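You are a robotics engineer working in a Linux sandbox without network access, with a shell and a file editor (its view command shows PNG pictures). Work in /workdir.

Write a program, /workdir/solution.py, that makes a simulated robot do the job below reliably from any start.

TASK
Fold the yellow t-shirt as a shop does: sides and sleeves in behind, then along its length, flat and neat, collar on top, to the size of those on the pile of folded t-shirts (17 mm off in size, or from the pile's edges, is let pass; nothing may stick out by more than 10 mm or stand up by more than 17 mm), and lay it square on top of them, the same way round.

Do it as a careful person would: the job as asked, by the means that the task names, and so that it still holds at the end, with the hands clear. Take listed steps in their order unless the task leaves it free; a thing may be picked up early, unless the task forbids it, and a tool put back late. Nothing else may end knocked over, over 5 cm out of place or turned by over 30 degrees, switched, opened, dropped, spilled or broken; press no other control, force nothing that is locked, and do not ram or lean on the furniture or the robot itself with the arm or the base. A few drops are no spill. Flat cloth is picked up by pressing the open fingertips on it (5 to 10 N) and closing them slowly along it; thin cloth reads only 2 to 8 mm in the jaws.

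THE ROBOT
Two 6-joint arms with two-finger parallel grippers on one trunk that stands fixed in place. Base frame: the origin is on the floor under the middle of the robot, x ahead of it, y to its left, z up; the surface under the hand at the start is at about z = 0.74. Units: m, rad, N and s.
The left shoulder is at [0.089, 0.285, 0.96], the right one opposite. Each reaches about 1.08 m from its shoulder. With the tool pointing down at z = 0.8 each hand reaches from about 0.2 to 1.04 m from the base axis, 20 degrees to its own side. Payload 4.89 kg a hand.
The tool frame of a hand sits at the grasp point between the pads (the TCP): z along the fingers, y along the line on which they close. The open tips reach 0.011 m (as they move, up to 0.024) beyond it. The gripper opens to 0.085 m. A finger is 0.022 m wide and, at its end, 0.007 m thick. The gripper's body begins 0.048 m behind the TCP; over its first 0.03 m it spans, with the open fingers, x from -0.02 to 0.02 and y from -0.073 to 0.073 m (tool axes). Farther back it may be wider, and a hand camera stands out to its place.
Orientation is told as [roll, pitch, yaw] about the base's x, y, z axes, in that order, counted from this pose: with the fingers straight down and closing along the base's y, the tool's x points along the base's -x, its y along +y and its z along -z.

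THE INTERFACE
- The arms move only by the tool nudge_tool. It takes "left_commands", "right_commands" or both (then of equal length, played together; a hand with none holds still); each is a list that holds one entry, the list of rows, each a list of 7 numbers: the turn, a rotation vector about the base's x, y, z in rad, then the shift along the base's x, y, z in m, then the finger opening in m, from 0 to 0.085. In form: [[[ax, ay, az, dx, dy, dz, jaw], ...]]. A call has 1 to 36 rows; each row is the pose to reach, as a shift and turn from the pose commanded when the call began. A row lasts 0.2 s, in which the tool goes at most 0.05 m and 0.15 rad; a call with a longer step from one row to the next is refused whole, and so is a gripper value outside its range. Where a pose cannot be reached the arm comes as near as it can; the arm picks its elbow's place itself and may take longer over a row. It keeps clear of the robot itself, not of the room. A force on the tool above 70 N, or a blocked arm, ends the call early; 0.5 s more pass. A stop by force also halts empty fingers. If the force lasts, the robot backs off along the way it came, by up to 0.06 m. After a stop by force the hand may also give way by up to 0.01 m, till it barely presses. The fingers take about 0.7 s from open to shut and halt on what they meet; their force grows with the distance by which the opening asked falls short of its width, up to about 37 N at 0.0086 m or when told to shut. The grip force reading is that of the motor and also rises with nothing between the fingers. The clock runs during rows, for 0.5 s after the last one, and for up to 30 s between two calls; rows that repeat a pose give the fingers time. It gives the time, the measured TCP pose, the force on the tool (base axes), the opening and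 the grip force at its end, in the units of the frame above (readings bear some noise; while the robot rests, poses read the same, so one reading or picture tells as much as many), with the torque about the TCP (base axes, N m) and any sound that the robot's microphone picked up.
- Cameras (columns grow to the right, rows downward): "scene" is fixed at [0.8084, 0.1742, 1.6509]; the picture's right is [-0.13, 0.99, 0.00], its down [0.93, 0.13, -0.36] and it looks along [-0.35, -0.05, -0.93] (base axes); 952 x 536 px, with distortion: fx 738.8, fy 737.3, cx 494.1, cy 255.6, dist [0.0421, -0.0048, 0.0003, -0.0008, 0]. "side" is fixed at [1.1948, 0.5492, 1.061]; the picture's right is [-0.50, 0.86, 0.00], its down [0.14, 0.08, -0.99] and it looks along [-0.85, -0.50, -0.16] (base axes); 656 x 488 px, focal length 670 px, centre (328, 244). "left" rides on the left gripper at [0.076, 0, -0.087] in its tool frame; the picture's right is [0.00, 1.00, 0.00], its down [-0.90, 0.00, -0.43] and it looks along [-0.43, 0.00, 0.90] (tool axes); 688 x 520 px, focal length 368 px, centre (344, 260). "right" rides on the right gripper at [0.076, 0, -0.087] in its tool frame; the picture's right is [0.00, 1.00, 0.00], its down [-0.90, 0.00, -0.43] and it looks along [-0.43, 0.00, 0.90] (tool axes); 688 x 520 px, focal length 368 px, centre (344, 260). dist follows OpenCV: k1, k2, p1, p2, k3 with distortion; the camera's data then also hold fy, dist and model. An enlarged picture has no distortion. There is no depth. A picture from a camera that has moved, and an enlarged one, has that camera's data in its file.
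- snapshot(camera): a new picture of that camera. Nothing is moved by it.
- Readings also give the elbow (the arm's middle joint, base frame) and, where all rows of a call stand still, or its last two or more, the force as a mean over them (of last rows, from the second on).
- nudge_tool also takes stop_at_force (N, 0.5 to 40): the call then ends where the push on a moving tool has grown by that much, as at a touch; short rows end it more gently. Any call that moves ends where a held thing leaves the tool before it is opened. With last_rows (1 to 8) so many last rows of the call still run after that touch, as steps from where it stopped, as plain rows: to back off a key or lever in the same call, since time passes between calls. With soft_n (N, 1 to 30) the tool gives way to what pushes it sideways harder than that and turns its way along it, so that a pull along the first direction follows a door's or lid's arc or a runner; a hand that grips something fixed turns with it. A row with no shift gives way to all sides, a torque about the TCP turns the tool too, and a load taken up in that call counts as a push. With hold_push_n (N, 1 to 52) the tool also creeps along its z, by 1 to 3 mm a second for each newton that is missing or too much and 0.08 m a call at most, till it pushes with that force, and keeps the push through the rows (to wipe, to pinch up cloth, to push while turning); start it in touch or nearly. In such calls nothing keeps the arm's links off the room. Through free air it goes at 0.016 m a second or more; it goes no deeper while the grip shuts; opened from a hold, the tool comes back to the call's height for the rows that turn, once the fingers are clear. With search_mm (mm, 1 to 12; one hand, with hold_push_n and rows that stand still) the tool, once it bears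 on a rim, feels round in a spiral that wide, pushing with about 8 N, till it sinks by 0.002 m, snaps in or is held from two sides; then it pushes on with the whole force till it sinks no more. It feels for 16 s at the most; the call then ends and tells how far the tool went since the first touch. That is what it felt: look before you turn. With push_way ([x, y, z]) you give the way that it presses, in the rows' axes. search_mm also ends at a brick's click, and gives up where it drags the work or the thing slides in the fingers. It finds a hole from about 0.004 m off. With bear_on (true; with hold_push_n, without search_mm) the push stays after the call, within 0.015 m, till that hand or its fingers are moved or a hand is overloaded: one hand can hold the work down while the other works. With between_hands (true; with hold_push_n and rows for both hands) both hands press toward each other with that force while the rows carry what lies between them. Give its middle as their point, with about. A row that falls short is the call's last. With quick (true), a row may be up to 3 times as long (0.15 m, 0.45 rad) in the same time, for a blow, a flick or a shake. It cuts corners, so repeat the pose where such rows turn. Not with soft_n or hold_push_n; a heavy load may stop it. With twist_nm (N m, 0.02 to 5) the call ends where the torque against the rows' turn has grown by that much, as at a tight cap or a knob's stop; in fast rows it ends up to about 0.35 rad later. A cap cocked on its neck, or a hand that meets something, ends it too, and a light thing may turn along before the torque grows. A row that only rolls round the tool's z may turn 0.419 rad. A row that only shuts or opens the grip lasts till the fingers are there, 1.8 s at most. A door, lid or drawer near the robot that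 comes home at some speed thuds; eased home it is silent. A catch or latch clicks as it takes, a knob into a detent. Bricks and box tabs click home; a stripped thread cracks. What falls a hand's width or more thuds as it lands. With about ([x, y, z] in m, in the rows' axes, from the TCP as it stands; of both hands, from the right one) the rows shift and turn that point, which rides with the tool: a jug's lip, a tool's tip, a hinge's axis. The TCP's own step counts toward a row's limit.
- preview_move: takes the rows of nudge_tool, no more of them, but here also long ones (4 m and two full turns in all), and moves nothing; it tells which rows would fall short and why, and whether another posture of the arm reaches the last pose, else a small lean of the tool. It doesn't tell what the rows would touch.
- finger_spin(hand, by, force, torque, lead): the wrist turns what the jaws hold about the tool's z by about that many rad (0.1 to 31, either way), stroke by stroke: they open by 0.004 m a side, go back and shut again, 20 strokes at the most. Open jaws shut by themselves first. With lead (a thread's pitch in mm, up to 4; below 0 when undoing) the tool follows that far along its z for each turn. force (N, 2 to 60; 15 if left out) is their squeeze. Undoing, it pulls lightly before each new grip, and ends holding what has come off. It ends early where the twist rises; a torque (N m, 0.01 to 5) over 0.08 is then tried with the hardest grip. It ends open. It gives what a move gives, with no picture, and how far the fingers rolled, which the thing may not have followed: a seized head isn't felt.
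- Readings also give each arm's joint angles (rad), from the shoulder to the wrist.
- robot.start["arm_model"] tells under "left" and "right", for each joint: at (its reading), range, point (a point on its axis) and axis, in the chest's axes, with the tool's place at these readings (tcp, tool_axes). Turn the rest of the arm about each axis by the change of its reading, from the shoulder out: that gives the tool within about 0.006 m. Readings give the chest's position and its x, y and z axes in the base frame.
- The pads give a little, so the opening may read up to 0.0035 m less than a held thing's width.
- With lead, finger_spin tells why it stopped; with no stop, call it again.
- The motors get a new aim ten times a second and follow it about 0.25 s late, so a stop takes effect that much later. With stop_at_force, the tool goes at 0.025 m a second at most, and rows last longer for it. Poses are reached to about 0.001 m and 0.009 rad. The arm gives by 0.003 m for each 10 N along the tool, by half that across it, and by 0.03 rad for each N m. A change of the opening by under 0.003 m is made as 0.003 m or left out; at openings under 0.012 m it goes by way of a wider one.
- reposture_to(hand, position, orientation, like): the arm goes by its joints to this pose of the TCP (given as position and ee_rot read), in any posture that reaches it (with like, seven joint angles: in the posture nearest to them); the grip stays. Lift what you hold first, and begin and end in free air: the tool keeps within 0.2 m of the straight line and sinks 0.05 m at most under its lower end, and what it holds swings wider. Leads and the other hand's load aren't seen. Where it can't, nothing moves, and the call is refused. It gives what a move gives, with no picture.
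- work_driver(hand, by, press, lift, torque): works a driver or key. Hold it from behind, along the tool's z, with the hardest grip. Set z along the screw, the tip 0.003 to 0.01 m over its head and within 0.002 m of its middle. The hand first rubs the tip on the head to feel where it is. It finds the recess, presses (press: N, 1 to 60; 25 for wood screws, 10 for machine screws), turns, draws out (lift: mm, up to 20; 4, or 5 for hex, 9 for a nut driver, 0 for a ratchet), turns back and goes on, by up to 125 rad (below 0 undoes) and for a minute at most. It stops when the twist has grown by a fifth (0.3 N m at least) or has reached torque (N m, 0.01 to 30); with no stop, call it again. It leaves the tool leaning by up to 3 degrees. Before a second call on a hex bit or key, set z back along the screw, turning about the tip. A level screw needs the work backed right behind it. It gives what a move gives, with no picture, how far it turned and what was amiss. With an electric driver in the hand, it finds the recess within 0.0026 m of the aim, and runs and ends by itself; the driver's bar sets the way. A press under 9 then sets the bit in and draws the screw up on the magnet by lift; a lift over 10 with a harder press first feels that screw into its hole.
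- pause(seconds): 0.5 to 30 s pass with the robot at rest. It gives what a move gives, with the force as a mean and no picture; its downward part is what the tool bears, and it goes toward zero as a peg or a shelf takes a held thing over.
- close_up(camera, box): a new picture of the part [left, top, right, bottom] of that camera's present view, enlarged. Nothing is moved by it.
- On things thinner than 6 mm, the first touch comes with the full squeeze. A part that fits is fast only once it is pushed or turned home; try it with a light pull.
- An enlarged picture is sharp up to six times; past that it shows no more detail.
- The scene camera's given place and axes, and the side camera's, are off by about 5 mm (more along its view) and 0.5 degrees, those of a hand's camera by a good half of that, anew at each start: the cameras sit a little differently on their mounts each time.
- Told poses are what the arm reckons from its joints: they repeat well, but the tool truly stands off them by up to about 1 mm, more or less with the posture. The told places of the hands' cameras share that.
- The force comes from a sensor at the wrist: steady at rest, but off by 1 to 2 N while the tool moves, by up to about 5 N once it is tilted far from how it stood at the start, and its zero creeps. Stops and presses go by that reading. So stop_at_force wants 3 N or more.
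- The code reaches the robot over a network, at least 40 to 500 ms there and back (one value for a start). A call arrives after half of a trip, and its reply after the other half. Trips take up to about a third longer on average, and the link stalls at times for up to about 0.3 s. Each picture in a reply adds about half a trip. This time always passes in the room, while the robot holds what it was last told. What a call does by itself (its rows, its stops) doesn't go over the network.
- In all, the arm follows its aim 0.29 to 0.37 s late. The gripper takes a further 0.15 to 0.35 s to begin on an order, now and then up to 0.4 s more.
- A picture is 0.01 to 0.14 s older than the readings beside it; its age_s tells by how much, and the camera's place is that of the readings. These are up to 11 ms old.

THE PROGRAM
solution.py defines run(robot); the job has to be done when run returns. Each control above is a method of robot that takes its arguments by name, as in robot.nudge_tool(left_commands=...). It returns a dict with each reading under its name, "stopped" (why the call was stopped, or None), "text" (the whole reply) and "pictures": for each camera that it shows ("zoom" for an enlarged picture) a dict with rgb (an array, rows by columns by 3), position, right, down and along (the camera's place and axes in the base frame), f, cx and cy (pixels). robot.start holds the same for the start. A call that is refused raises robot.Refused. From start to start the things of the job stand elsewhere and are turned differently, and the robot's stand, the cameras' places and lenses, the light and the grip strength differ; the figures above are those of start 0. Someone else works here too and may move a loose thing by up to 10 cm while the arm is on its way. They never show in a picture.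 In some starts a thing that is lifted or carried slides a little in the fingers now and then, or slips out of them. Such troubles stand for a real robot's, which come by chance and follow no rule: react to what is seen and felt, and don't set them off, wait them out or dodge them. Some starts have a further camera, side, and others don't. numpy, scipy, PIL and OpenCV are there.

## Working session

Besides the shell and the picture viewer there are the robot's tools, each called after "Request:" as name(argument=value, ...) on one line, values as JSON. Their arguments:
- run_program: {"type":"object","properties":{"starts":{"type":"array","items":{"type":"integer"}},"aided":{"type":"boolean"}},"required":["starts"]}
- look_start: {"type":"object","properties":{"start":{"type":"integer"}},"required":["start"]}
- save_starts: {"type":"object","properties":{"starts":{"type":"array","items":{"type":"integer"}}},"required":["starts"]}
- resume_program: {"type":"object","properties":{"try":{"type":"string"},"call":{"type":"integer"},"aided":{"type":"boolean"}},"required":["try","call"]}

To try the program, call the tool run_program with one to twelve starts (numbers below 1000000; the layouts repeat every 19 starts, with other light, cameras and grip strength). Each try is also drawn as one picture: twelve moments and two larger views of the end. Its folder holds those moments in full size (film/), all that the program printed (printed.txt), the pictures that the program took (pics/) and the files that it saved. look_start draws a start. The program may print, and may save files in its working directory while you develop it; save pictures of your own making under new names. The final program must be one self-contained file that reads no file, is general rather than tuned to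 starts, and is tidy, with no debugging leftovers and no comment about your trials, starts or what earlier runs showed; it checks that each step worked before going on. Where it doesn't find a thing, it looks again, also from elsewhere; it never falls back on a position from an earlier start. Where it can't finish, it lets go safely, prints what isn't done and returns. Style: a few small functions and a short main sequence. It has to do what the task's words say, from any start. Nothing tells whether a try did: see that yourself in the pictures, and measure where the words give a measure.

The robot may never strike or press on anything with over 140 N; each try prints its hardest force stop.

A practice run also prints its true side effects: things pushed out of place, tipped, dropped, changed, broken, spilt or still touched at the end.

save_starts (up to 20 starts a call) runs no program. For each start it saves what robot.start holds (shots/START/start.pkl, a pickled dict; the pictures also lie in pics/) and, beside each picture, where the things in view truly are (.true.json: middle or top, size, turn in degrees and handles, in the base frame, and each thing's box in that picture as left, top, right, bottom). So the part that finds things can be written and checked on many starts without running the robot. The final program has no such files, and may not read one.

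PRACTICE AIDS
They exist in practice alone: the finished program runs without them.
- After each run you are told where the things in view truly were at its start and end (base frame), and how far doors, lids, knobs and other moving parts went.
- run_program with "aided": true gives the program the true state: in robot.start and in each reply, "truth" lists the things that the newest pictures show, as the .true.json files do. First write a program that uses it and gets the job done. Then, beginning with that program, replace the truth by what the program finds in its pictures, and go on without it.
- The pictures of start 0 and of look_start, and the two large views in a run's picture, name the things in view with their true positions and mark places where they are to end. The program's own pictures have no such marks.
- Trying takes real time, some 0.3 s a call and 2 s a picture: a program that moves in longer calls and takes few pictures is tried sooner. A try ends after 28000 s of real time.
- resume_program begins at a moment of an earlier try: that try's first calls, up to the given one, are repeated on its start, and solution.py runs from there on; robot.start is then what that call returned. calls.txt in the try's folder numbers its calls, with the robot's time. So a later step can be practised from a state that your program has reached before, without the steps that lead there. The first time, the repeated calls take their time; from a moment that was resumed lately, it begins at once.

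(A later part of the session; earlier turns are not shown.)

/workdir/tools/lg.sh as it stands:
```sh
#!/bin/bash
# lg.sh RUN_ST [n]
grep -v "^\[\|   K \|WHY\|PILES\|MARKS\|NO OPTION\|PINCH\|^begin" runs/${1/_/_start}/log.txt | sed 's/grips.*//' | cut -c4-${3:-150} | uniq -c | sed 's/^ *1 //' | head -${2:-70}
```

```bash
cd /workdir; for s in 100 103 104 113; do echo == $s; tools/lg.sh 051_$s 150 130 | grep -v "PREVIEW\|BOX lined\|^PILE\|RELIEF\|BOX onpile\|TABLE"; done
```

```text
== 100
SHIRT area 0.036 up False score 99 uneven 13.77 collar 0.55 at (0.411+0.259j) dir 74
PLAN cost 1.28 end (0.46+0.27j) forward 5 
SHIRT area 0.108 up True score 257 uneven 6.99 collar 0.91 at (0.381+0.255j) dir 141
PLAN cost 13.32 end (0.44+0.29j) forward 10 
SHORT  arm can: row 15 (row 15: the arm would meet the other arm; short by 0.007 m and 0.035 rad) left joints allow a turn abou
SHIRT area 0.137 up False score 264 uneven 0.51 collar 0.83 at (0.319+0.256j) dir 6
SHIFTS now ((0.319+0.256j), 6, 16.0) of 180 [((0.329+0.166j), 10, 5.0), ((0.329+0.167j), 6, 5.3), ((0.337+0.087j), 6, 5.2)]
TOWFOLD to (0.33+0.154j) turn 4
FOLD cost 4.5 {'r': 0.13, 'l': 0.22}
SHIRT area 0.113 up False score 203 uneven 2.68 collar 0.83 at (0.316+0.18j) dir 10
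FOLD cost 0.0 {'r': 0.59}
SHIRT area 0.113 up False score 196 uneven 2.75 collar 0.83 at (0.316+0.178j) dir 11
FOLD cost 0.0 {'r': 0.21}
SHIRT area 0.081 up False score 135 uneven 5.95 collar 0.90 at (0.305+0.17j) dir 13
FOLD cost 0.2 {'r': 0.59}
SHIRT area 0.076 up False score 131 uneven 6.41 collar 0.90 at (0.314+0.165j) dir 13
BOX strip 0.429 x 0.187 out 11 extent [-0.218 -0.103  0.097] top 0.775 local (0.315+0.166j)
FOLD cost 6.0 {'l': 0.38, 'r': -0.4}
BOX bundle 0.201 x 0.210 out 12 extent [-0.105 -0.117  0.106] top 0.791 local (0.148+0.132j)
PRINT Setback: the fold is not of the pile's size
SHIRT area 0.043 up True score 114 uneven 13.77 collar 0.79 at (0.15+0.13j) dir 168
SLIDE [0.15+0.13j 0.22+0.22j] 0.0 4 {'right': 'lean 0.00'}
SHIRT area 0.043 up True score 108 uneven 13.77 collar 0.78 at (0.211+0.212j) dir 174
PLAN cost 0.35 end (0.46+0.29j) forward 5 
E CAP
== 103
SHIRT area 0.035 up False score 99 uneven 13.77 collar 0.55 at (0.386+0.254j) dir 45
PLAN cost 5.25 end (0.48+0.23j) forward -5 
SHIRT area 0.099 up True score 208 uneven 7.81 collar 0.73 at (0.408+0.233j) dir 131
PLAN cost 16.08 end (0.42+0.25j) forward 11 
SHIRT area 0.136 up False score 255 uneven 1.35 collar 0.64 at (0.302+0.228j) dir 7
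SHOVEL [0.42+0.29j 0.5 +0.33j]
SHIRT area 0.138 up False score 273 uneven 0.57 collar 0.66 at (0.307+0.225j) dir 7
SHIFTS now ((0.307+0.225j), 7, 16.0) of 200 [((0.342+0.122j), -3, 3.3), ((0.322+0.097j), 1, 3.8), ((0.348+0.103j), 1, 4.0)]
TOWFOLD to (0.345+0.111j) turn -10
FOLD cost 3.1 {'r': 0.13, 'l': 0.23}
SHIRT area 0.113 up False score 220 uneven 2.68 collar 0.65 at (0.314+0.14j) dir 1
FOLD cost 0.0 {'r': 0.35}
SHIRT area 0.083 up False score 120 uneven 5.73 collar 0.50 at (0.308+0.132j) dir 5
FOLD cost 0.0 {'r': 0.56}
SHIRT area 0.077 up False score 120 uneven 6.31 collar 0.49 at (0.316+0.124j) dir 6
BOX strip 0.422 x 0.194 out 13 extent [-0.214 -0.102  0.107] top 0.780 local (0.315+0.124j)
FOLD cost 5.0 {'l': 0.25, 'r': -0.15}
BOX bundle 0.222 x 0.202 out 10 extent [-0.118 -0.106  0.104] top 0.785 local (0.133+0.123j)
DEPOT [0.703+0.27j 0.466+0.49j] 0.29
SLIDE [0.15+0.12j 0.47+0.48j] 1.24 4 {'right': 'lean 0.00'}
SLIDE [0.47+0.48j 0.64+0.54j] 0.02 4 {'right': 'lean 0.10'}
TOW from (290-3j) turn -1.6
E CAP
== 104
SHIRT area 0.035 up False score 100 uneven 13.77 collar 0.56 at (0.375+0.275j) dir 89
SLIDE [0.37+0.28j 0.22+0.22j] 0.0 4 {'right': 'lean 0.00'}
SHIRT area 0.037 up False score 103 uneven 13.77 collar 0.49 at (0.225+0.223j) dir 89
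PLAN cost 2.37 end (0.5+0.25j) forward 5 
SHIRT area 0.112 up True score 248 uneven 6.15 collar 0.92 at (0.416+0.239j) dir 140
PLAN cost 13.82 end (0.46+0.27j) forward 10 
SHIRT area 0.134 up False score 248 uneven 0.63 collar 0.74 at (0.333+0.261j) dir 10
SHIFTS now ((0.333+0.261j), 10, 16.0) of 144 [((0.314+0.113j), 3, 4.8), ((0.358+0.114j), 3, 4.9), ((0.355+0.135j), -2, 5.0)]
TOWFOLD to (0.312+0.101j) turn -7
FOLD cost 4.2 {'r': 0.09, 'l': 0.47}
SHIRT area 0.108 up False score 180 uneven 3.17 collar 0.86 at (0.304+0.12j) dir 3
FOLD cost 0.0 {'r': 0.12}
SHIRT area 0.070 up False score 112 uneven 6.95 collar 0.58 at (0.296+0.108j) dir 13
FOLD cost 0.0 {'r': 0.57}
SHIRT area 0.068 up False score 108 uneven 7.20 collar 0.56 at (0.301+0.105j) dir 17
BOX strip 0.425 x 0.169 out 9 extent [-0.215 -0.092  0.089] top 0.790 local (0.308+0.107j)
FOLD cost 6.7 {'l': 0.1, 'r': -0.4}
BOX bundle 0.231 x 0.176 out 15 extent [-0.117 -0.089  0.091] top 0.787 local (0.121+0.114j)
PRINT Setback: the fold does not show its front and collar
SHIRT area 0.039 up True score 108 uneven 55.56 collar 0.00 at (0.131+0.108j) dir -130
SLIDE [0.13+0.11j 0.22+0.22j] 0.0 4 {'right': 'lean 0.00'}
SHIRT area 0.040 up True score 107 uneven 55.56 collar 0.00 at (0.217+0.218j) dir -131
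PLAN cost 2.17 end (0.5+0.25j) forward 5 
E CAP
== 113
SHIRT area 0.035 up False score 99 uneven 13.77 collar 0.59 at (0.419+0.173j) dir 73
PLAN cost 2.59 end (0.42+0.25j) forward 10 
SHIRT area 0.098 up True score 188 uneven 7.63 collar 0.58 at (0.344+0.227j) dir 143
PLAN cost 14.35 end (0.4+0.27j) forward 10 
SHIRT area 0.132 up False score 222 uneven 0.80 collar 0.62 at (0.268+0.259j) dir 9
SHIFTS now ((0.268+0.259j), 9, 16.0) of 177 [((0.288+0.132j), 3, 5.6), ((0.295+0.092j), 9, 6.2), ((0.285+0.153j), -1, 6.1)]
TOWFOLD to (0.29+0.12j) turn -6
FOLD cost 4.0 {'r': 0.15, 'l': 0.21}
SHIRT area 0.109 up False score 172 uneven 3.12 collar 0.58 at (0.272+0.142j) dir 6
FOLD cost 0.0 {'r': 0.59}
SHIRT area 0.108 up False score 172 uneven 3.19 collar 0.62 at (0.27+0.143j) dir 5
FOLD cost 0.0 {'r': 0.22}
SHIRT area 0.083 up False score 105 uneven 5.72 collar 0.43 at (0.258+0.142j) dir 10
FOLD cost 0.0 {'r': 0.47}
SHIRT area 0.078 up False score 102 uneven 6.24 collar 0.44 at (0.267+0.136j) dir 13
BOX strip 0.429 x 0.195 out 5 extent [-0.217 -0.1    0.102] top 0.780 local (0.27+0.138j)
FOLD cost 7.6 {'l': 0.24, 'r': -0.4}
BOX bundle 0.224 x 0.197 out 7 extent [-0.115 -0.102  0.103] top 0.783 local (0.088+0.129j)
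PRINT Setback: the fold does not show its front and collar
SHIRT area 0.043 up True score 94 uneven 13.77 collar 0.00 at (0.097+0.126j) dir -66
PLAN cost 8.24 end (0.08+0.23j) forward -180 
SHIRT area 0.075 up False score 114 uneven 7.77 collar 0.00 at (0.19+0.27j) dir 77
PLAN cost 0.77 end (0.4+0.27j) forward 10 
E CAP
```

```bash
cd /workdir; for s in 97 106 108 109 110 111 112 95; do echo == $s; tools/lg.sh 051_$s 150 100 | grep -v "PREVIEW\|BOX lined\|^PILE\|RELIEF\|BOX onpile\|TABLE\|TRUE\|^PLAN\|^SLIDE" | sed 's/SHIRT area/S/; s/ at (.*//; s/extent.*top/top/; s/local.*//' | tr '\n' ';' ; echo; done
```

```text
== 97
S 0.035 up False score 101 uneven 13.77 collar 0.53;S 0.100 up True score 216 uneven 7.34 collar 0.80;S 0.137 up False score 291 uneven 0.38 collar 0.85;FOLD cost 2.9 {'l': 0.06, 'r': 0.6};S 0.108 up False score 216 uneven 3.20 collar 0.69;FOLD cost 0.3 {'r': 0.29, 'l': 0.6};S 0.073 up False score 120 uneven 6.66 collar 0.80;BOX strip 0.429 x 0.179 out 11 top 0.773 ;FOLD cost 0.6 {'l': 0.6, 'r': 0.6};BOX bundle 0.207 x 0.181 out 4 top 0.794 ;DEPOT [0.332+0.246j 0.413+0.545j] 0.31;TOW from (308-7j) turn -2.8;RESULT off (-2.3+5.4j) turn -0.2 misfit 11 square True up 18 ['has a part that stands up'];E CAP;
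== 106
S 0.035 up False score 95 uneven 13.77 collar 0.53;S 0.119 up False score 134 uneven 2.18 collar 0.49;S 0.100 up False score 128 uneven 8.49 collar 0.00;S 0.091 up False score 219 uneven 7.21 collar 0.85;S 0.143 up False score 235 uneven 0.96 collar 0.95;FOLD cost 0.4 {'l': 0.02, 'r': 0.59};S 0.107 up False score 164 uneven 3.29 collar 0.90;FOLD cost 4.3 {'r': 0.56, 'l': 0.7};S 0.073 up False score 109 uneven 6.74 collar 0.80;BOX strip 0.445 x 0.170 out 11 top 0.777 ;FOLD cost 2.3 {'l': 0.6, 'r': 0.65};BOX bundle 0.217 x 0.170 out 4 top 0.780 ;PRINT Setback: the fold is not of the pile's size;S 0.037 up True score 91 uneven 13.77 collar 0.65;PRINT Setback: a pinch came up empty;S 0.038 up True score 90 uneven 13.77 collar 0.67;PRINT Setback: a pinch came up empty;E CAP;
== 108
S 0.036 up False score 100 uneven 13.77 collar 0.53;S 0.103 up True score 220 uneven 7.53 collar 0.86;S 0.136 up False score 240 uneven 1.63 collar 0.59;SHOVEL [0.37+0.32j 0.44+0.39j];S 0.139 up False score 301 uneven 0.38 collar 0.81;SHIFTS now ((0.295+0.23j), 25, 16.0) of 101 [((0.286+0.182j), 20, 1.3), ((0.286+0.181j), 23, 1.6);TOWFOLD to (0.284+0.17j) turn -5;FOLD cost 0.3 {'l': 0.13, 'r': 0.6};S 0.107 up False score 206 uneven 3.34 collar 0.67;FOLD cost 3.2 {'r': 0.34, 'l': 0.58};S 0.078 up False score 98 uneven 6.23 collar 0.74;BOX strip 0.435 x 0.188 out 7 top 0.791 ;FOLD cost 1.6 {'l': 0.6, 'r': 0.69};BOX bundle 0.220 x 0.195 out 5 top 0.781 ;DEPOT [0.497+0.151j 0.397+0.445j] 0.31;TOW from (311-10j) turn -0.7;RESULT off (-5.1-2.3j) turn -2.5 misfit 15 square True up 13 ['has a part that sticks out'];RESULT off (-5.5-2.1j) turn -2.3 misfit 15 square True up 7 [];RESULT off (-6-2.8j) turn -2.3 misfit 16 square True up 9 [];RESULT off (-6.4-3j) turn -1.6 misfit 15 square True up 6 [];SHOVEL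 [0.37+0.11j 0.53+0.16j];E CAP;
== 109
S 0.035 up False score 97 uneven 13.77 collar 0.56;S 0.096 up True score 206 uneven 7.66 collar 0.92;S 0.135 up False score 200 uneven 1.70 collar 0.57;SHOVEL [0.39+0.33j 0.47+0.37j];S 0.142 up False score 255 uneven 0.46 collar 0.74;FOLD cost 0.1 {'l': 0.06, 'r': 0.59};S 0.109 up False score 181 uneven 3.06 collar 0.59;FOLD cost 0.5 {'l': 0.41, 'r': 0.6};S 0.076 up False score 99 uneven 6.36 collar 0.71;BOX strip 0.445 x 0.179 out 7 top 0.789 ;FOLD cost 3.6 {'l': 0.35, 'r': 0.47};BOX bundle 0.222 x 0.178 out 4 top 0.786 ;DEPOT [0.495+0.251j 0.425+0.553j] 0.31;TOW from (310-7j) turn -2.1;RESULT off (-3.9-1.8j) turn 0.6 misfit 9 square True up 16 [];RESULT off (-3.1-1.5j) turn -0.0 misfit 8 square True up 12 [];RESULT off (-3.1-1.4j) turn -0.1 misfit 8 square True up 9 [];E CAP;
== 110
S 0.035 up False score 97 uneven 13.77 collar 0.55;S 0.102 up True score 211 uneven 7.35 collar 0.83;S 0.137 up False score 220 uneven 1.84 collar 0.59;SHOVEL [0.37+0.35j 0.44+0.42j];S 0.140 up False score 266 uneven 0.53 collar 0.68;FOLD cost 0.5 {'l': 0.06, 'r': 0.57};S 0.112 up False score 189 uneven 2.78 collar 0.70;FOLD cost 2.7 {'r': 0.35, 'l': 0.56};S 0.076 up False score 103 uneven 6.44 collar 0.50;BOX strip 0.428 x 0.186 out 7 top 0.779 ;FOLD cost 0.8 {'l': 0.6, 'r': 0.65};BOX bundle 0.228 x 0.188 out 4 top 0.779 ;DEPOT [0.521+0.151j 0.439+0.45j ] 0.31;PRINT Setback: stopped in row 3 (left hand): the held thing left the tool; the commanded pose is ;DEPOT [0.645+0.188j 0.387+0.382j] 0.29;TOW from (288-7j) turn 4.0;RESULT off (-1.7+6.6j) turn 0.8 misfit 11 square True up 12 [];RESULT off (-2.3+5.5j) turn 0.7 misfit 9 square True up 8 [];RESULT off (-2.2+4.8j) turn 0.7 misfit 8 square True up 9 [];RESULT off (-2+4.7j) turn 0.4 misfit 7 square True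 up 9 [];E CAP;
== 111
S 0.035 up False score 98 uneven 13.77 collar 0.54;S 0.102 up True score 216 uneven 7.09 collar 0.78;S 0.140 up False score 248 uneven 0.62 collar 0.63;FOLD cost 0.6 {'l': -0.06, 'r': 0.6};S 0.109 up False score 155 uneven 3.14 collar 0.53;FOLD cost 2.9 {'r': 0.44, 'l': 0.6};S 0.075 up False score 97 uneven 6.51 collar 0.50;BOX strip 0.432 x 0.183 out 8 top 0.781 ;FOLD cost 1.4 {'l': 0.6, 'r': 0.76};BOX bundle 0.231 x 0.187 out 7 top 0.778 ;DEPOT [0.316+0.26j  0.4  +0.558j] 0.31;TOW from (309-4j) turn -1.0;RESULT off (-2.6-4.8j) turn -1.7 misfit 9 square True up 12 ['has a part that sticks out'];RESULT off (-2.2-4.9j) turn -1.9 misfit 10 square True up 11 ['has a part that sticks out'];RESULT off (-2.6-5.7j) turn -2.1 misfit 10 square True up 9 ['has a part that sticks out'];RESULT off (-2.4-5.5j) turn -1.8 misfit 10 square True up 9 ['has a part that sticks out'];RESULT off (-2.3-5.3j) turn -2.0 misfit 10 square True up 9 ['has a part that sticks out'];SHOVEL [0.19+0.3j 0.54+0.2j];E CAP;
== 112
S 0.035 up False score 100 uneven 13.77 collar 0.54;S 0.104 up True score 206 uneven 6.54 collar 0.88;S 0.135 up False score 277 uneven 0.48 collar 0.94;FOLD cost 1.0 {'l': 0.06, 'r': 0.59};S 0.102 up False score 180 uneven 3.84 collar 0.83;FOLD cost 1.6 {'r': 0.54, 'l': 0.59};S 0.073 up False score 111 uneven 6.69 collar 0.81;BOX strip 0.436 x 0.172 out 10 top 0.775 ;FOLD cost 0.2 {'l': 0.6, 'r': 0.6};BOX bundle 0.233 x 0.179 out 5 top 0.779 ;DEPOT [0.586+0.142j 0.485+0.413j] 0.29;TOW from (286-16j) turn -2.6;RESULT off (-2.7+2.3j) turn 1.0 misfit 8 square True up 10 [];RESULT off (-3.1+2.5j) turn -0.2 misfit 7 square True up 11 [];RESULT off (-3.7+2.6j) turn 0.2 misfit 6 square True up 11 [];RESULT off (-3.3+3.1j) turn -0.1 misfit 7 square True up 11 [];E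 CAP;
== 95
S 0.035 up False score 101 uneven 13.77 collar 0.54;S 0.098 up True score 209 uneven 7.65 collar 0.77;S 0.133 up False score 199 uneven 1.74 collar 0.60;SHOVEL [0.38+0.33j 0.45+0.39j];S 0.136 up False score 256 uneven 0.43 collar 0.77;FOLD cost 0.7 {'l': 0.06, 'r': 0.48};S 0.108 up False score 199 uneven 3.16 collar 0.58;FOLD cost 2.9 {'r': 0.31, 'l': 0.53};S 0.075 up False score 111 uneven 6.50 collar 0.76;BOX strip 0.430 x 0.183 out 8 top 0.782 ;FOLD cost 0.7 {'l': 0.6, 'r': 0.65};BOX bundle 0.232 x 0.186 out 6 top 0.783 ;DEPOT [0.419+0.258j 0.413+0.548j] 0.29;TOW from (285-12j) turn -3.7;RESULT off (-2.5+1.3j) turn -0.3 misfit 6 square True up 14 [];RESULT off (-2.1+1.1j) turn -0.6 misfit 6 square True up 12 [];RESULT off (-2.4+0.8j) turn -0.6 misfit 7 square True up 12 [];RESULT off (-2.3+0.5j) turn -0.5 misfit 6 square True up 11 [];E CAP;
```

```bash
cd /workdir; cp main.py tools/main_v48.py; wc -l main.py; sed -n 1,520p main.py
```

```text
1555 main.py
"""Spread out a crumpled yellow t-shirt, fold it as a shop does and lay it on the pile.

Places and directions on the table are complex numbers x + iy of the base frame.
A hand's pose is [x, y, height of the shut fingertips over the table, yaw, lean x, lean y, opening].
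"""
from contextlib import contextmanager, suppress
from itertools import combinations, permutations, product
from types import SimpleNamespace

import cv2
import numpy as np
from scipy.ndimage import gaussian_filter, gaussian_filter1d, grey_opening, maximum_filter1d
from scipy.spatial import cKDTree
from scipy.spatial.transform import Rotation

HANDS = ("left", "right")
SIDE = {"left": 1, "right": -1}
OTHER = {"left": "right", "right": "left"}
BASE = {"left": 0.06 + 0.42j, "right": 0.06 - 0.42j}
BASE_Z, TABLE_Z, TABLE_DEPTH = 0.96, 0.74, 0.70
FINGERTIP, AJAR, OPEN = 0.0245, 0.02, 0.085
TOOL_DOWN = np.diag([-1.0, 1.0, -1.0])
UP = np.array([0.0, 0.0, 1.0])
SIZE_LIMIT, STICK_OUT_LIMIT, STAND_UP_LIMIT = 0.017, 0.010, 0.017


class Setback(Exception):
    """A step did not work; the shirt has to be looked at anew."""


class FallingShort(Setback):
    """A hand did not get to where it was sent."""


class Unable(Exception):
    """The job cannot be carried on."""


# ---------------------------------------------------------------- geometry

def unit(z):
    return z / (np.abs(z) + 1e-12)


def dot(a, b):
    return (a * np.conj(b)).real


def length(v):
    return np.linalg.norm(v, axis=-1)


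def median(z):
    return complex(np.median(z.real), np.median(z.imag))


def space(z, height=0.0):
    return np.stack(np.broadcast_arrays(np.real(z), np.imag(z), height), -1)


def plane(p):
    return p[..., 0] + 1j * p[..., 1]


def pose(place, height, yaw, lean=0j, jaw=0.0):
    return np.stack(np.broadcast_arrays(np.real(place), np.imag(place), height, yaw, np.real(lean), np.imag(lean), jaw), -1)


def moved(q, shift=0j, rise=0.0, jaw=None):
    return q + pose(shift, rise, 0.0, jaw=0.0 if jaw is None else jaw - q[..., 6])


def unwrapped(turns):
    """Rotation vectors that run on without a jump where they pass half a turn."""
    for k in range(1, len(turns)):
        beyond = turns[k] * (1 - 2 * np.pi / (length(turns[k]) + 1e-9))
        turns[k] = min(turns[k], beyond, key=lambda turn: length(turn - turns[k - 1]))
    return turns


def tool_frames(poses):
    """TCP positions and tool axes of poses."""
    q = np.atleast_2d(poses)
    turn = Rotation.from_rotvec(space(-1j * plane(q[:, 4:6]))) * Rotation.from_rotvec(q[:, 3:4] * UP)
    axes = turn.as_matrix() @ TOOL_DOWN
    return q[:, :3] + TABLE_Z * UP - FINGERTIP * axes[:, :, 2], axes


def pose_at(hand, tip, axes, jaw):
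    """The pose with the fingertips at a point over the table and the tool along given axes."""
    lean = unit(plane(axes[:, 2])) * np.arccos(np.clip(-axes[2, 2], -1, 1))
    ahead = -plane(Rotation.from_rotvec(space(1j * lean)).apply(axes[:, 0]))
    return pose(plane(tip), tip[2], yaw_of(hand, plane(tip), ahead), lean, jaw)


def heading_to(hand, offset):
    """The direction of an arm's plane when its wrist is at an offset from its base."""
    return unit(offset) * np.exp(1j * SIDE[hand] * np.arcsin(np.minimum(1, 0.134 / np.abs(offset))))


def yaw_of(hand, place, ahead):
    """The yaw that turns the side opposite the camera to a direction, within the wrist's range."""
    heading = heading_to(hand, place - BASE[hand])
    return np.angle(heading) + np.angle(ahead / heading)


# ---------------------------------------------------------------- the arms

HAND_BALLS = np.array([
    (0, 0, 0.005, 0.018), (0, 0.035, -0.04, 0.026), (0, -0.035, -0.04, 0.026), (0, 0.04, -0.07, 0.026),
    (0, -0.04, -0.07, 0.026), (0, 0, -0.105, 0.045), (0, 0, -0.16, 0.045), (0, 0, -0.21, 0.045),
    (0, 0, -0.262, 0.05), (0.08, 0, -0.095, 0.028), (-0.055, 0, -0.10, 0.03)])
RADII = np.r_[HAND_BALLS[:, 3], [0.05] * 4, [0.045] * 5, 0.07, 0.075, [0.055] * 4, 0.075, 0.07, 0.07]
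WRIST, SHOULDER = slice(0, 14), slice(-6, None)
UPPER_ARM, FOREARM, LEAST_SPAN, ARM_SPAN = 0.425, 0.392, 0.14, 0.797
BEAM_FRONT, BEAM_TOP, MAST = 0.17, 0.80, 0.06 + 0j
AMPLE_ROOM, SCANT_ROOM = 0.022, 0.01
CLEAR = 0.04  # a hand that has risen this far is clear of the cloth


def posture(hand, poses):
    """How far the arm is stretched, its wrist roll, and the centres of balls that cover it."""
    tcp, axes = tool_frames(poses)
    side, base, fingers = SIDE[hand], space(BASE[hand], BASE_Z), axes[:, :, 2]
    wrist = tcp - 0.242 * fingers - base
    heading = heading_to(hand, plane(wrist))
    ahead, across = space(heading), side * space(1j * heading)
    link = side * np.cross(fingers, across)
    link /= length(link)[:, None]
    knuckle = wrist - 0.1 * link
    forearm_end = knuckle + 0.127 * across
    out, high = (forearm_end * ahead).sum(1), forearm_end[:, 2]
    span = np.hypot(out, high)
    lift = np.arctan2(high, out) + np.arccos(
        np.clip((span ** 2 + UPPER_ARM ** 2 - FOREARM ** 2) / (2 * UPPER_ARM * span), -1, 1))
    elbow = UPPER_ARM * (np.cos(lift)[:, None] * ahead + np.sin(lift)[:, None] * UP)
    arm = [knuckle + 0.03 * link, knuckle - 0.02 * link, (knuckle + forearm_end) / 2, forearm_end + 0.015 * across]
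    arm += [forearm_end + t * (elbow - forearm_end) for t in (0.18, 0.36, 0.54, 0.72, 0.88, 1)]
    arm += [t * elbow - 0.14 * across for t in (1, 0.8, 0.6, 0.4, 0.2, 0)] + [0 * elbow, 0 * elbow - 0.1 * UP]
    balls = np.concatenate([tcp[:, None] + np.einsum("nij,kj->nki", axes, HAND_BALLS[:, :3]),
                            np.stack(arm, 1) + base], 1)
    roll = np.arctan2(-(axes[:, :, 0] * np.cross(link, fingers)).sum(1), -(axes[:, :, 0] * link).sum(1))
    return span, roll, balls


def within_reach(hand, poses, way=None):
    """The poses, leaning away from the shoulder (or a given way) as far as it takes to reach them."""
    poses = np.atleast_2d(poses)
    outward = np.zeros_like(poses)
    outward[:, 4:6] = space(unit(plane(poses) - BASE[hand]) if way is None else way)[..., :2]
    outward[posture(hand, poses)[0] <= ARM_SPAN] = 0
    low, high = np.zeros((len(poses), 1)), np.full((len(poses), 1), 1.2)
    for _ in range(9 if outward.any() else 0):
        middle = (low + high) / 2
        reached = posture(hand, poses + middle * outward)[0][:, None] <= ARM_SPAN
        low, high = np.where(reached, low, middle), np.where(reached, middle, high)
    return poses + high * outward


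def timed(start, paths, speed=0.048, turn=0.14):
    """Rows that take the hands from their start poses through the paths, in step with each other."""
    count = max(len(path) for path in paths.values())
    keys = {h: np.array([start[h], *paths.get(h, [])]) for h in HANDS}
    keys = {h: np.pad(k, ((0, count + 1 - len(k)), (0, 0)), "edge") for h, k in keys.items()}
    fine, limit = {h: [keys[h][:1]] for h in HANDS}, []
    for i, step in enumerate(np.broadcast_to(speed, count)):
        change = {h: keys[h][i + 1] - keys[h][i] for h in HANDS}
        n = 1 + int(max(max(6 * length(d[:3]) / step, 6 * length(d[3:6]) / turn) for d in change.values()))
        for h in HANDS:
            fine[h].append(keys[h][i] + np.arange(1, n + 1)[:, None] / n * change[h])
        limit += [step] * n
    fine = {h: within_reach(h, np.concatenate(fine[h])) for h in HANDS}
    effort = 0
    for h in HANDS:
        tcp, axes = tool_frames(fine[h])
        turns = Rotation.from_matrix(axes[1:] @ axes[:-1].transpose(0, 2, 1)).magnitude()
        effort = np.maximum(effort, np.maximum(length(np.diff(tcp, axis=0)) / limit, turns / turn))
    clock = np.r_[0, np.cumsum(effort + 1e-9)]
    n = int(np.ceil(clock[-1]))
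    ticks = clock[-1] * np.arange(1, n + 1) / n
    return {h: np.stack([np.interp(ticks, clock, column) for column in fine[h].T], 1) for h in HANDS}


def joined(first, then):
    """Paths of both hands, followed by further ones when both have come to their ends."""
    count = max(len(path) for path in first.values())
    return {h: [*path, *[path[-1]] * (count - len(path)), *then.get(h, [])] for h, path in first.items()}


def gaps(balls, radii, others, other_radii):
    squares = (balls ** 2).sum(2)[:, :, None] + (others ** 2).sum(2)[:, None] - 2 * balls @ others.transpose(0, 2, 1)
    return (np.sqrt(np.abs(squares)) - radii[:, None] - other_radii).min((1, 2))


def clearances(rows, table):
    """For each row, the least room (m) that it leaves to the robot itself, to what stands about, and in reach."""
    room, balls = [], {}
    for h in HANDS:
        span, roll, balls[h] = posture(h, rows[h])
        wrist = balls[h][:, WRIST]
        over_beam = np.hypot(np.maximum(0, wrist[..., 0] - BEAM_FRONT), np.maximum(0, wrist[..., 2] - BEAM_TOP))
        room += [10 * (ARM_SPAN + 0.006 - span), span - LEAST_SPAN, 0.3 * (3.0 - np.abs(roll)),
                 (TABLE_DEPTH - table.local(plane(balls[h])).imag - RADII).min(1),
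                 (balls[h][:, 5:, 2] - RADII[5:]).min(1) - TABLE_Z + 0.003,
                 (np.minimum(over_beam, np.abs(plane(wrist) - MAST) - 0.03) - RADII[WRIST]).min(1),
                 gaps(wrist, RADII[WRIST], balls[h][:, SHOULDER], RADII[SHOULDER]), np.abs(plane(wrist[:, 8]) - BASE[h]) - 0.18]
        if table.obstacle:
            above = np.maximum(0, wrist[..., 2] - TABLE_Z - table.obstacle.height - 0.01)
            room.append((np.hypot(table.obstacle.distance(plane(wrist)), above) - RADII[WRIST]).min(1) + 0.012)
    return np.min(np.broadcast_arrays(*room, gaps(balls["left"], RADII, balls["right"], RADII)), 0)


def clearance(rows, table):
    return clearances(rows, table).min()


def rooms(stages, table):
    """The least room of candidates that pass through stages; a stage holds each hand's pose for every candidate."""
    room = np.full(len(stages[0]["left"]), np.inf)
    for stage in stages:
        kept = room > SCANT_ROOM
        if kept.any():
            room[kept] = np.minimum(room[kept], clearances({h: within_reach(h, stage[h][kept]) for h in HANDS}, table))
    return room


class Arms:
    """Moves the two hands along checked paths and keeps track of where they are."""

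    def __init__(self, robot, table):
        self.robot, self.table, self.reading = robot, table, robot.start
        self.pose, self.aim, self.unsure = {}, {}, set()
        for h in HANDS:
            self.take_reading(h)

    def take_reading(self, hand):
        axes = Rotation.from_euler("xyz", self.reading[hand + "_ee_rot"]).as_matrix() @ TOOL_DOWN
        tip = np.array(self.reading[hand + "_position"]) + FINGERTIP * axes[:, 2] - TABLE_Z * UP
        jaw = self.pose[hand][6] if hand in self.pose else min(OPEN, self.reading[hand + "_gripper_width"])
        self.pose[hand] = self.aim[hand] = pose_at(hand, tip, axes, jaw)

    def room(self, paths, start=None):
        return clearance(timed(start or self.aim, paths), self.table)

    def commands(self, rows):
        """Rows of poses as the robot takes them: turns and shifts from where the hands were sent last."""
        commands = {}
        for h, poses in rows.items():
            tcp, axes = tool_frames(np.vstack([self.pose[h], poses]))
            turns = unwrapped(Rotation.from_matrix(axes[1:] @ axes[0].T).as_rotvec())
            commands[h + "_commands"] = [np.c_[turns, tcp[1:] - tcp[0], np.clip(poses[:, 6], 0, OPEN)].tolist()]
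        return commands

    def can_follow(self, paths):
        """Whether the robot's own preview has nothing against the paths."""
        rows = timed(self.aim, paths)
        some = np.unique(np.linspace(0, len(rows["left"]) - 1, 36).round().astype(int))
        try:
            return "fall short" not in self.robot.preview_move(**self.commands({h: rows[h][some] for h in HANDS}))["text"]
        except self.robot.Refused:
            return True

    def move(self, paths, speed=0.048, **options):
        """Follows the paths; returns whether a stop that was asked for ended the move."""
        rows = timed(self.aim, paths, speed)
        if clearance(rows, self.table) < min(0.004, clearance(self.pose, self.table) - 0.003):
            raise Setback("no room for a move")
        touched = self.play({h: rows[h] for h in paths}, **options)
        if not touched and not options:
            self.aim.update({h: path[-1] + self.pose[h] - rows[h][-1] for h, path in paths.items()})
        return touched

    def play(self, rows, **options):
        for first in range(0, len(next(iter(rows.values()))), 36):
            part = {h: np.asarray(poses[first:first + 36]) for h, poses in rows.items()}
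            try:
                self.reading = self.robot.nudge_tool(**self.commands(part), **options)
            except self.robot.Refused as refusal:
                raise Setback(f"a move was refused: {refusal}") from refusal
            for h, poses in part.items():
                self.pose[h] = self.aim[h] = poses[-1]
            stopped = self.reading["stopped"]
            short = any(length(tool_frames(self.pose[h])[0][0] - self.reading[h + "_position"]) > 0.012 for h in rows)
            for h in rows:
                if stopped or short or "hold_push_n" in options:
                    self.unsure.add(h)
                    self.take_reading(h)
                elif h in self.unsure and self.pose[h][2] > 0.07:
                    self.unsure.remove(h)
                    self.take_reading(h)
            if stopped and "stop_at_force" in options and "as was asked" in stopped:
                return True
            if stopped:
                raise Setback(stopped)
            if short and "hold_push_n" not in options:
                raise FallingShort("a hand fell short of its aim")
        return False

    def holds(self, hand):
        return self.pose[hand][6] == 0 and self.reading[hand + "_gripper_width"] > 0.0007

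    def picture(self, camera):
        return self.robot.snapshot(camera=camera)["pictures"][camera]


# ---------------------------------------------------------------- seeing

def project(picture, points):
    """Pixel places of points in space."""
    d = points - np.asarray(picture["position"])
    depth = np.maximum(d @ np.asarray(picture["along"]), 1e-3)
    x, y = d @ np.asarray(picture["right"]) / depth, d @ np.asarray(picture["down"]) / depth
    if picture.get("dist") is not None:
        k1, k2, p1, p2, k3 = picture["dist"]
        r2 = np.minimum(x * x + y * y, 1.5)
        gain = 1 + k1 * r2 + k2 * r2 ** 2 + k3 * r2 ** 3
        x, y = x * gain + 2 * p1 * x * y + p2 * (r2 + 2 * x * x), y * gain + p1 * (r2 + 2 * y * y) + 2 * p2 * x * y
    columns, rows = picture["f"] * x + picture["cx"], picture.get("fy", picture["f"]) * y + picture["cy"]
    return np.clip(columns, -9, 9999).astype(np.float32), np.clip(rows, -9, 9999).astype(np.float32)


def hsv(rgb):
    return cv2.cvtColor(rgb, cv2.COLOR_RGB2HSV).astype(int).transpose(2, 0, 1)


class Table:
    """The table's corner next to the robot; local places are u + iv, u along its front, v toward the wall."""

    def __init__(self, pictures):
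        grid = np.add.outer(np.arange(-0.3, 1.3, 0.005), 1j * np.arange(-1.1, 1.1, 0.005))
        floor = top = 0
        for picture in pictures:
            hue, saturation, value = hsv(cv2.GaussianBlur(picture["rgb"], (0, 0), 1))
            wood = ((hue < 16) | (hue > 170)) & (saturation > 75) & (value > 25) & (value < 175)
            pale = (saturation < 85) & (value > 95) & ~wood
            pixels = project(picture, space(grid, TABLE_Z))
            floor = np.minimum(1, floor + cv2.remap(wood.astype(np.float32), *pixels, cv2.INTER_LINEAR))
            top = np.minimum(1, top + cv2.remap(pale.astype(np.float32), *pixels, cv2.INTER_LINEAR))
        top = top * (1 - floor)
        edge = (cv2.dilate(floor, np.ones((3, 3))) > 0.5) & (top > 0.5)
        slope = np.gradient(cv2.GaussianBlur(top - floor, (0, 0), 2))
        points, inward = grid[edge], unit(slope[0] + 1j * slope[1])[edge]

        def border(direction):
            votes, bins = np.histogram(dot(points[dot(inward, direction) > 0.9], direction), np.arange(-1.5, 1.5, 0.004))
            votes = np.convolve(votes, [1, 2, 1], "same")
            return np.sqrt(votes.max()), (bins[votes.argmax()] + 0.002) * direction

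        self.along = max(np.exp(1j * np.radians(np.arange(-40, 130, 0.5))), key=lambda d: border(d)[0] + border(-1j * d)[0])
        self.back = -1j * self.along
        support, offsets = zip(border(self.along), border(self.back))
        self.corner, self.support, self.is_clear, self.obstacle = sum(offsets), min(support), min(support) > 8, None

    def place(self, local):
        return self.corner + self.along * np.conj(local)

    def local(self, place):
        return np.conj((place - self.corner) / self.along)


def top_view(pictures, grid, height):
    """What hand pictures show beyond and between the open fingers, as seen from straight above a grid of places."""
    points = space(grid, TABLE_Z + height)
    view, nearest = np.zeros(grid.shape + (3,), np.uint8), np.full(grid.shape, np.inf)
    for picture in pictures:
        columns, rows = project(picture, points)
        high, wide = picture["rgb"].shape[:2]
        beyond = (columns >= 0) & (columns < wide - 1) & (rows >= 0) & (rows < 0.58 * high)
        between = (np.abs(columns - wide / 2) < 0.17 * wide) & (rows >= 0) & (rows < 0.92 * high)
        distance = length(points - picture["position"]) + ~beyond
        better = (beyond | between) & (distance < nearest)
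        view[better] = cv2.remap(picture["rgb"], columns, rows, cv2.INTER_LINEAR)[better]
        nearest[better] = distance[better]
    return view


def tints(view):
    """Log ratios red to green (real) and green to blue (imaginary), which shade does not change."""
    light = np.log(cv2.GaussianBlur(view, (0, 0), 0.8) + 4.0)
    return light[..., 0] - light[..., 1] + 1j * (light[..., 1] - light[..., 2])


def is_yellow(view):
    tint = tints(view)
    return (tint.imag - tint.real > 0.25) & (tint.real > 0.08)


def largest_patch(mask, grid):
    """The largest patch of a mask: its filled area and its outline with outward normals."""
    mask = cv2.morphologyEx(mask.astype(np.uint8), cv2.MORPH_OPEN, np.ones((3, 3)))
    contours = cv2.findContours(mask, cv2.RETR_EXTERNAL, cv2.CHAIN_APPROX_NONE)[0]
    if not contours:
        return None
    contour = max(contours, key=cv2.contourArea)
    filled = cv2.drawContours(np.zeros_like(mask), [contour], 0, 1, -1).astype(bool)
    points = grid[contour[:, 0, 1], contour[:, 0, 0]]
    smooth = gaussian_filter1d(points, 6, mode="wrap")
    normals = 1j * unit(np.roll(smooth, 1) - np.roll(smooth, -1))
    normals *= np.sign(dot(points - points.mean(), normals).sum())
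    points = gaussian_filter1d(points, 1.5, mode="wrap")
    _, sides, angle = cv2.minAreaRect(space(points)[:, :2].astype(np.float32))
    return SimpleNamespace(filled=filled, area=filled.sum() * abs(grid[0, 1] - grid[0, 0]) ** 2, centre=grid[filled].mean(),
                           axis=np.exp(1j * np.radians(angle)) * (1 if sides[0] > sides[1] else 1j),
                           points=points, normals=normals, tree=cKDTree(space(points)))


def find_print(view, grid, patch):
    """The middle of the print on the shirt's front, if it shows."""
    hue, saturation, value = hsv(view)
    printed = patch.filled & (saturation > 70) & (value > 40) & ((hue < 7) | (hue > 85))
    return median(grid[printed]) if printed.sum() / patch.filled.sum() * patch.area > 2e-4 else None


def relief(pictures, grid, heights):
    """For each place of a grid, the height at which two pictures show the same grain there."""
    def grain(picture, height):
        light = cv2.remap(picture["rgb"].sum(2).astype(np.float32), *project(picture, space(grid, TABLE_Z + height)), cv2.INTER_LINEAR)
        fine = np.tensordot(parallax, np.gradient(gaussian_filter(light, 0.9) - gaussian_filter(light, 3)), 1)
        return fine / np.sqrt(gaussian_filter(fine ** 2, 3.5) + 0.3)

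    baseline = unit(plane(np.subtract(pictures[0]["position"], pictures[1]["position"])))
    parallax = dot(unit(np.array([grid[1, 0], grid[0, 1]]) - grid[0, 0]), baseline)
    agreement = [gaussian_filter(grain(pictures[0], height) * grain(pictures[1], height), 6) for height in heights]
    best = np.argmax(agreement, 0)
    return grey_opening(heights[best * (best < len(heights) - 5)], 13)


# Half the outline of the flat shirt: from between the collar's tips, real part up, imaginary part sideways.
CUFF_TOP, CUFF_BOTTOM, HEM_CORNER = -0.114 + 0.25j, -0.194 + 0.195j, -0.42 + 0.152j
HALF_OUTLINE = [("neck", -0.019), ("neck", -0.0135 + 0.03j), ("shoulder", 0.0515j), ("shoulder", -0.0095 + 0.061j),
                ("shoulder", -0.0235 + 0.089j), ("sleeve", -0.041 + 0.133j), ("sleeve", -0.052 + 0.155j),
                ("cuff", CUFF_TOP), ("armpit", CUFF_BOTTOM), ("side", -0.18 + 0.158j), ("hem", HEM_CORNER),
                (None, HEM_CORNER.real)]


def mirrored(z, side):
    return z.real + 1j * side * np.imag(z)


def make_pattern():
    rows = []
    for (part, a), (_, b) in zip(HALF_OUTLINE, HALF_OUTLINE[1:]):
        n = round(abs(b - a) / 0.004)
        rows += [(mirrored(a + (k + 0.5) / n * (b - a), side), mirrored(-1j * unit(b - a), side), part, side,
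                  {"neck": 2.5, "shoulder": 2.0, "side": 0.6, "hem": 0.6}.get(part, 1.0))
                 for k in range(n) for side in (1, -1)]
    return SimpleNamespace(**dict(zip(("points", "normals", "part", "side", "weight"), map(np.array, zip(*rows)))))


PATTERN = make_pattern()
COLLAR = (np.abs(PATTERN.points.imag) < 0.1) & (PATTERN.part != "hem")


def settle_pattern(patch, neck, up, weight=PATTERN.weight):
    """Draws the pattern onto the outline; gives its place and how well each of its points is met."""
    for slack in (0.015, 0.01, 0.007, 0.005, 0.004, 0.004, 0.006):
        points, normals = neck + up * PATTERN.points, up * PATTERN.normals
        distance, nearest = patch.tree.query(space(points))
        met = np.exp(-(distance / slack) ** 2 / 2) * (dot(normals, patch.normals[nearest]) > 0.85)
        slopes = np.c_[normals.real, normals.imag, dot(1j * (points - neck), normals)]
        weighted = slopes.T * met * weight
        dx, dy, turn = np.linalg.solve(weighted @ slopes + np.diag([0.1, 0.1, 0.002]),
                                       weighted @ dot(patch.points[nearest] - points, normals))
        neck, up = neck + dx + 1j * dy, up * np.exp(1j * turn)
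    return neck, up, met


def fit_pattern(patch):
    """The place of the flat pattern that explains most of a shirt's outline."""
    points, normals, guesses = patch.points[::4], patch.normals[::4], []
    for up in np.exp(1j * np.radians(np.arange(0, 360, 3))):
        i, j = np.nonzero(dot(normals[:, None], up * PATTERN.normals) > 0.95)
        chest = points[i] - up * (PATTERN.points[j] + 0.15) - patch.centre
        votes = gaussian_filter(np.histogram2d(chest.real, chest.imag, 100, [[-0.25, 0.25]] * 2, weights=PATTERN.weight[j])[0], 1)
        row, column = np.unravel_index(votes.argmax(), votes.shape)
        guesses.append((votes.max(), patch.centre + 0.005 * complex(row - 49.5, column - 49.5) + 0.15 * up, up))
    peaks = [g for k, g in enumerate(guesses) if g[0] >= max(guesses[k - 1][0], guesses[(k + 1) % len(guesses)][0])]
    fits = [settle_pattern(patch, neck, up) for _, neck, up in sorted(peaks, key=lambda g: -g[0])[:12]]
    return max(fits, key=lambda fit: fit[2] @ PATTERN.weight)


def fit_collar(patch, neck, up):
    """The collar near a given place: where it is, its direction, and how well the outline follows it on its worse side."""
    neck, up, met = settle_pattern(patch, neck, up, PATTERN.weight * COLLAR)
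    return SimpleNamespace(place=neck, up=up, match=min(met[COLLAR & (PATTERN.side == side)].mean() for side in (1, -1)))


def stitching(view, grid, patch):
    """How clearly a line of stitches runs beside each point of the outline."""
    light = np.log(1 + view[..., :2].sum(2).astype(np.float32))
    places = patch.points[:, None] - np.arange(0.001, 0.024, 0.001) * patch.normals[:, None]
    rows, columns = (((places - grid[0, 0]) / (end - grid[0, 0])).real.astype(np.float32) for end in (grid[1, 0], grid[0, 1]))
    band = cv2.remap(light, columns, rows, cv2.INTER_LINEAR)
    valley = np.minimum(np.minimum(band[:, :-6], band[:, 6:]) - band[:, 3:-3], 0.12)
    return gaussian_filter1d(maximum_filter1d(valley, 3, axis=1), 8, axis=0, mode="wrap").max(1)


class Shirt:
    """The yellow shirt in a view from above; one that was seen before is followed from where it lay."""

    def __init__(self, view, grid, patch, before=None):
        self.patch, self.points, self.normals, self.centre = patch, patch.points, patch.normals, patch.centre
        self.neck, self.up, self.met = settle_pattern(patch, before.neck, before.up) if before else fit_pattern(patch)
        self.match, self.collar = self.met @ PATTERN.weight, fit_collar(patch, self.neck, self.up)
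        self.hem_corners = {side: self.points[dot(self.points, self.up * (-1 + 0.8j * side)).argmax()] for side in (1, -1)}
        self.stitched, self.face_up = stitching(view, grid, patch), find_print(view, grid, patch) is not None

    def unevenness(self):
        """How far the shirt is from lying flat and straight; up to 1 it is fit to be folded."""
        spine, hem = self.collar.place - sum(self.hem_corners.values()) / 2, self.hem_corners[1] - self.hem_corners[-1]
        outline = (self.points - self.collar.place) / unit(spine)
        waists = [np.ptp(np.r_[0, outline.imag[np.abs(outline.real + down) < 0.004]]) for down in (0.25, 0.33)]
        return max((1 - self.collar.match) / 0.6, self.dent(1) / 0.018, self.dent(-1) / 0.018, (0.14 - self.patch.area) / 0.01, (0.3 - abs(hem)) / 0.045,
                   abs(abs(spine) - 0.418) / 0.02, np.abs(np.subtract(waists, 0.303)).max() / 0.022,
                   np.abs(np.angle([self.collar.up / spine, hem / (1j * spine)])).max() / 0.12)

    def dent(self, side):
        """How far the collar's tip on one side falls short of its place, as it does where the shoulder is turned over."""
        outline = (self.points - self.neck) / self.up
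        return -np.where(np.abs(outline.imag - 0.06 * side) < 0.03, outline.real, -1).max()
```

```bash
cd /workdir; python3 tools/last.py 051 100 103 104 113; cat tools/last.py | head -50
```

```text
import sys,glob,cv2,numpy as np
# last.py RUN ST... : strip, bundle, last onpile, side end
run=sys.argv[1]; rows=[]
for st in sys.argv[2:]:
    d=f'runs/{run}_start{st}'; row=[]
    for pat in ('raw*_strip.jpg','raw*_bundle.jpg','raw*_onpile.jpg','top*_vend.png'):
        f=sorted(glob.glob(f'{d}/{pat}'),key=lambda x:int(x.split('/')[-1][3:].split('_')[0]))
        im=cv2.resize(cv2.imread(f[-1]),(400 if 'vend' not in pat else 533,400),interpolation=cv2.INTER_AREA) if f else np.zeros((400,400 if 'vend' not in pat else 533,3),np.uint8)
        cv2.putText(im,st,(5,20),0,.6,(0,0,255),2); row.append(im)
    rows.append(np.hstack(row))
cv2.imwrite('viz/a.jpg',np.vstack(rows))
```

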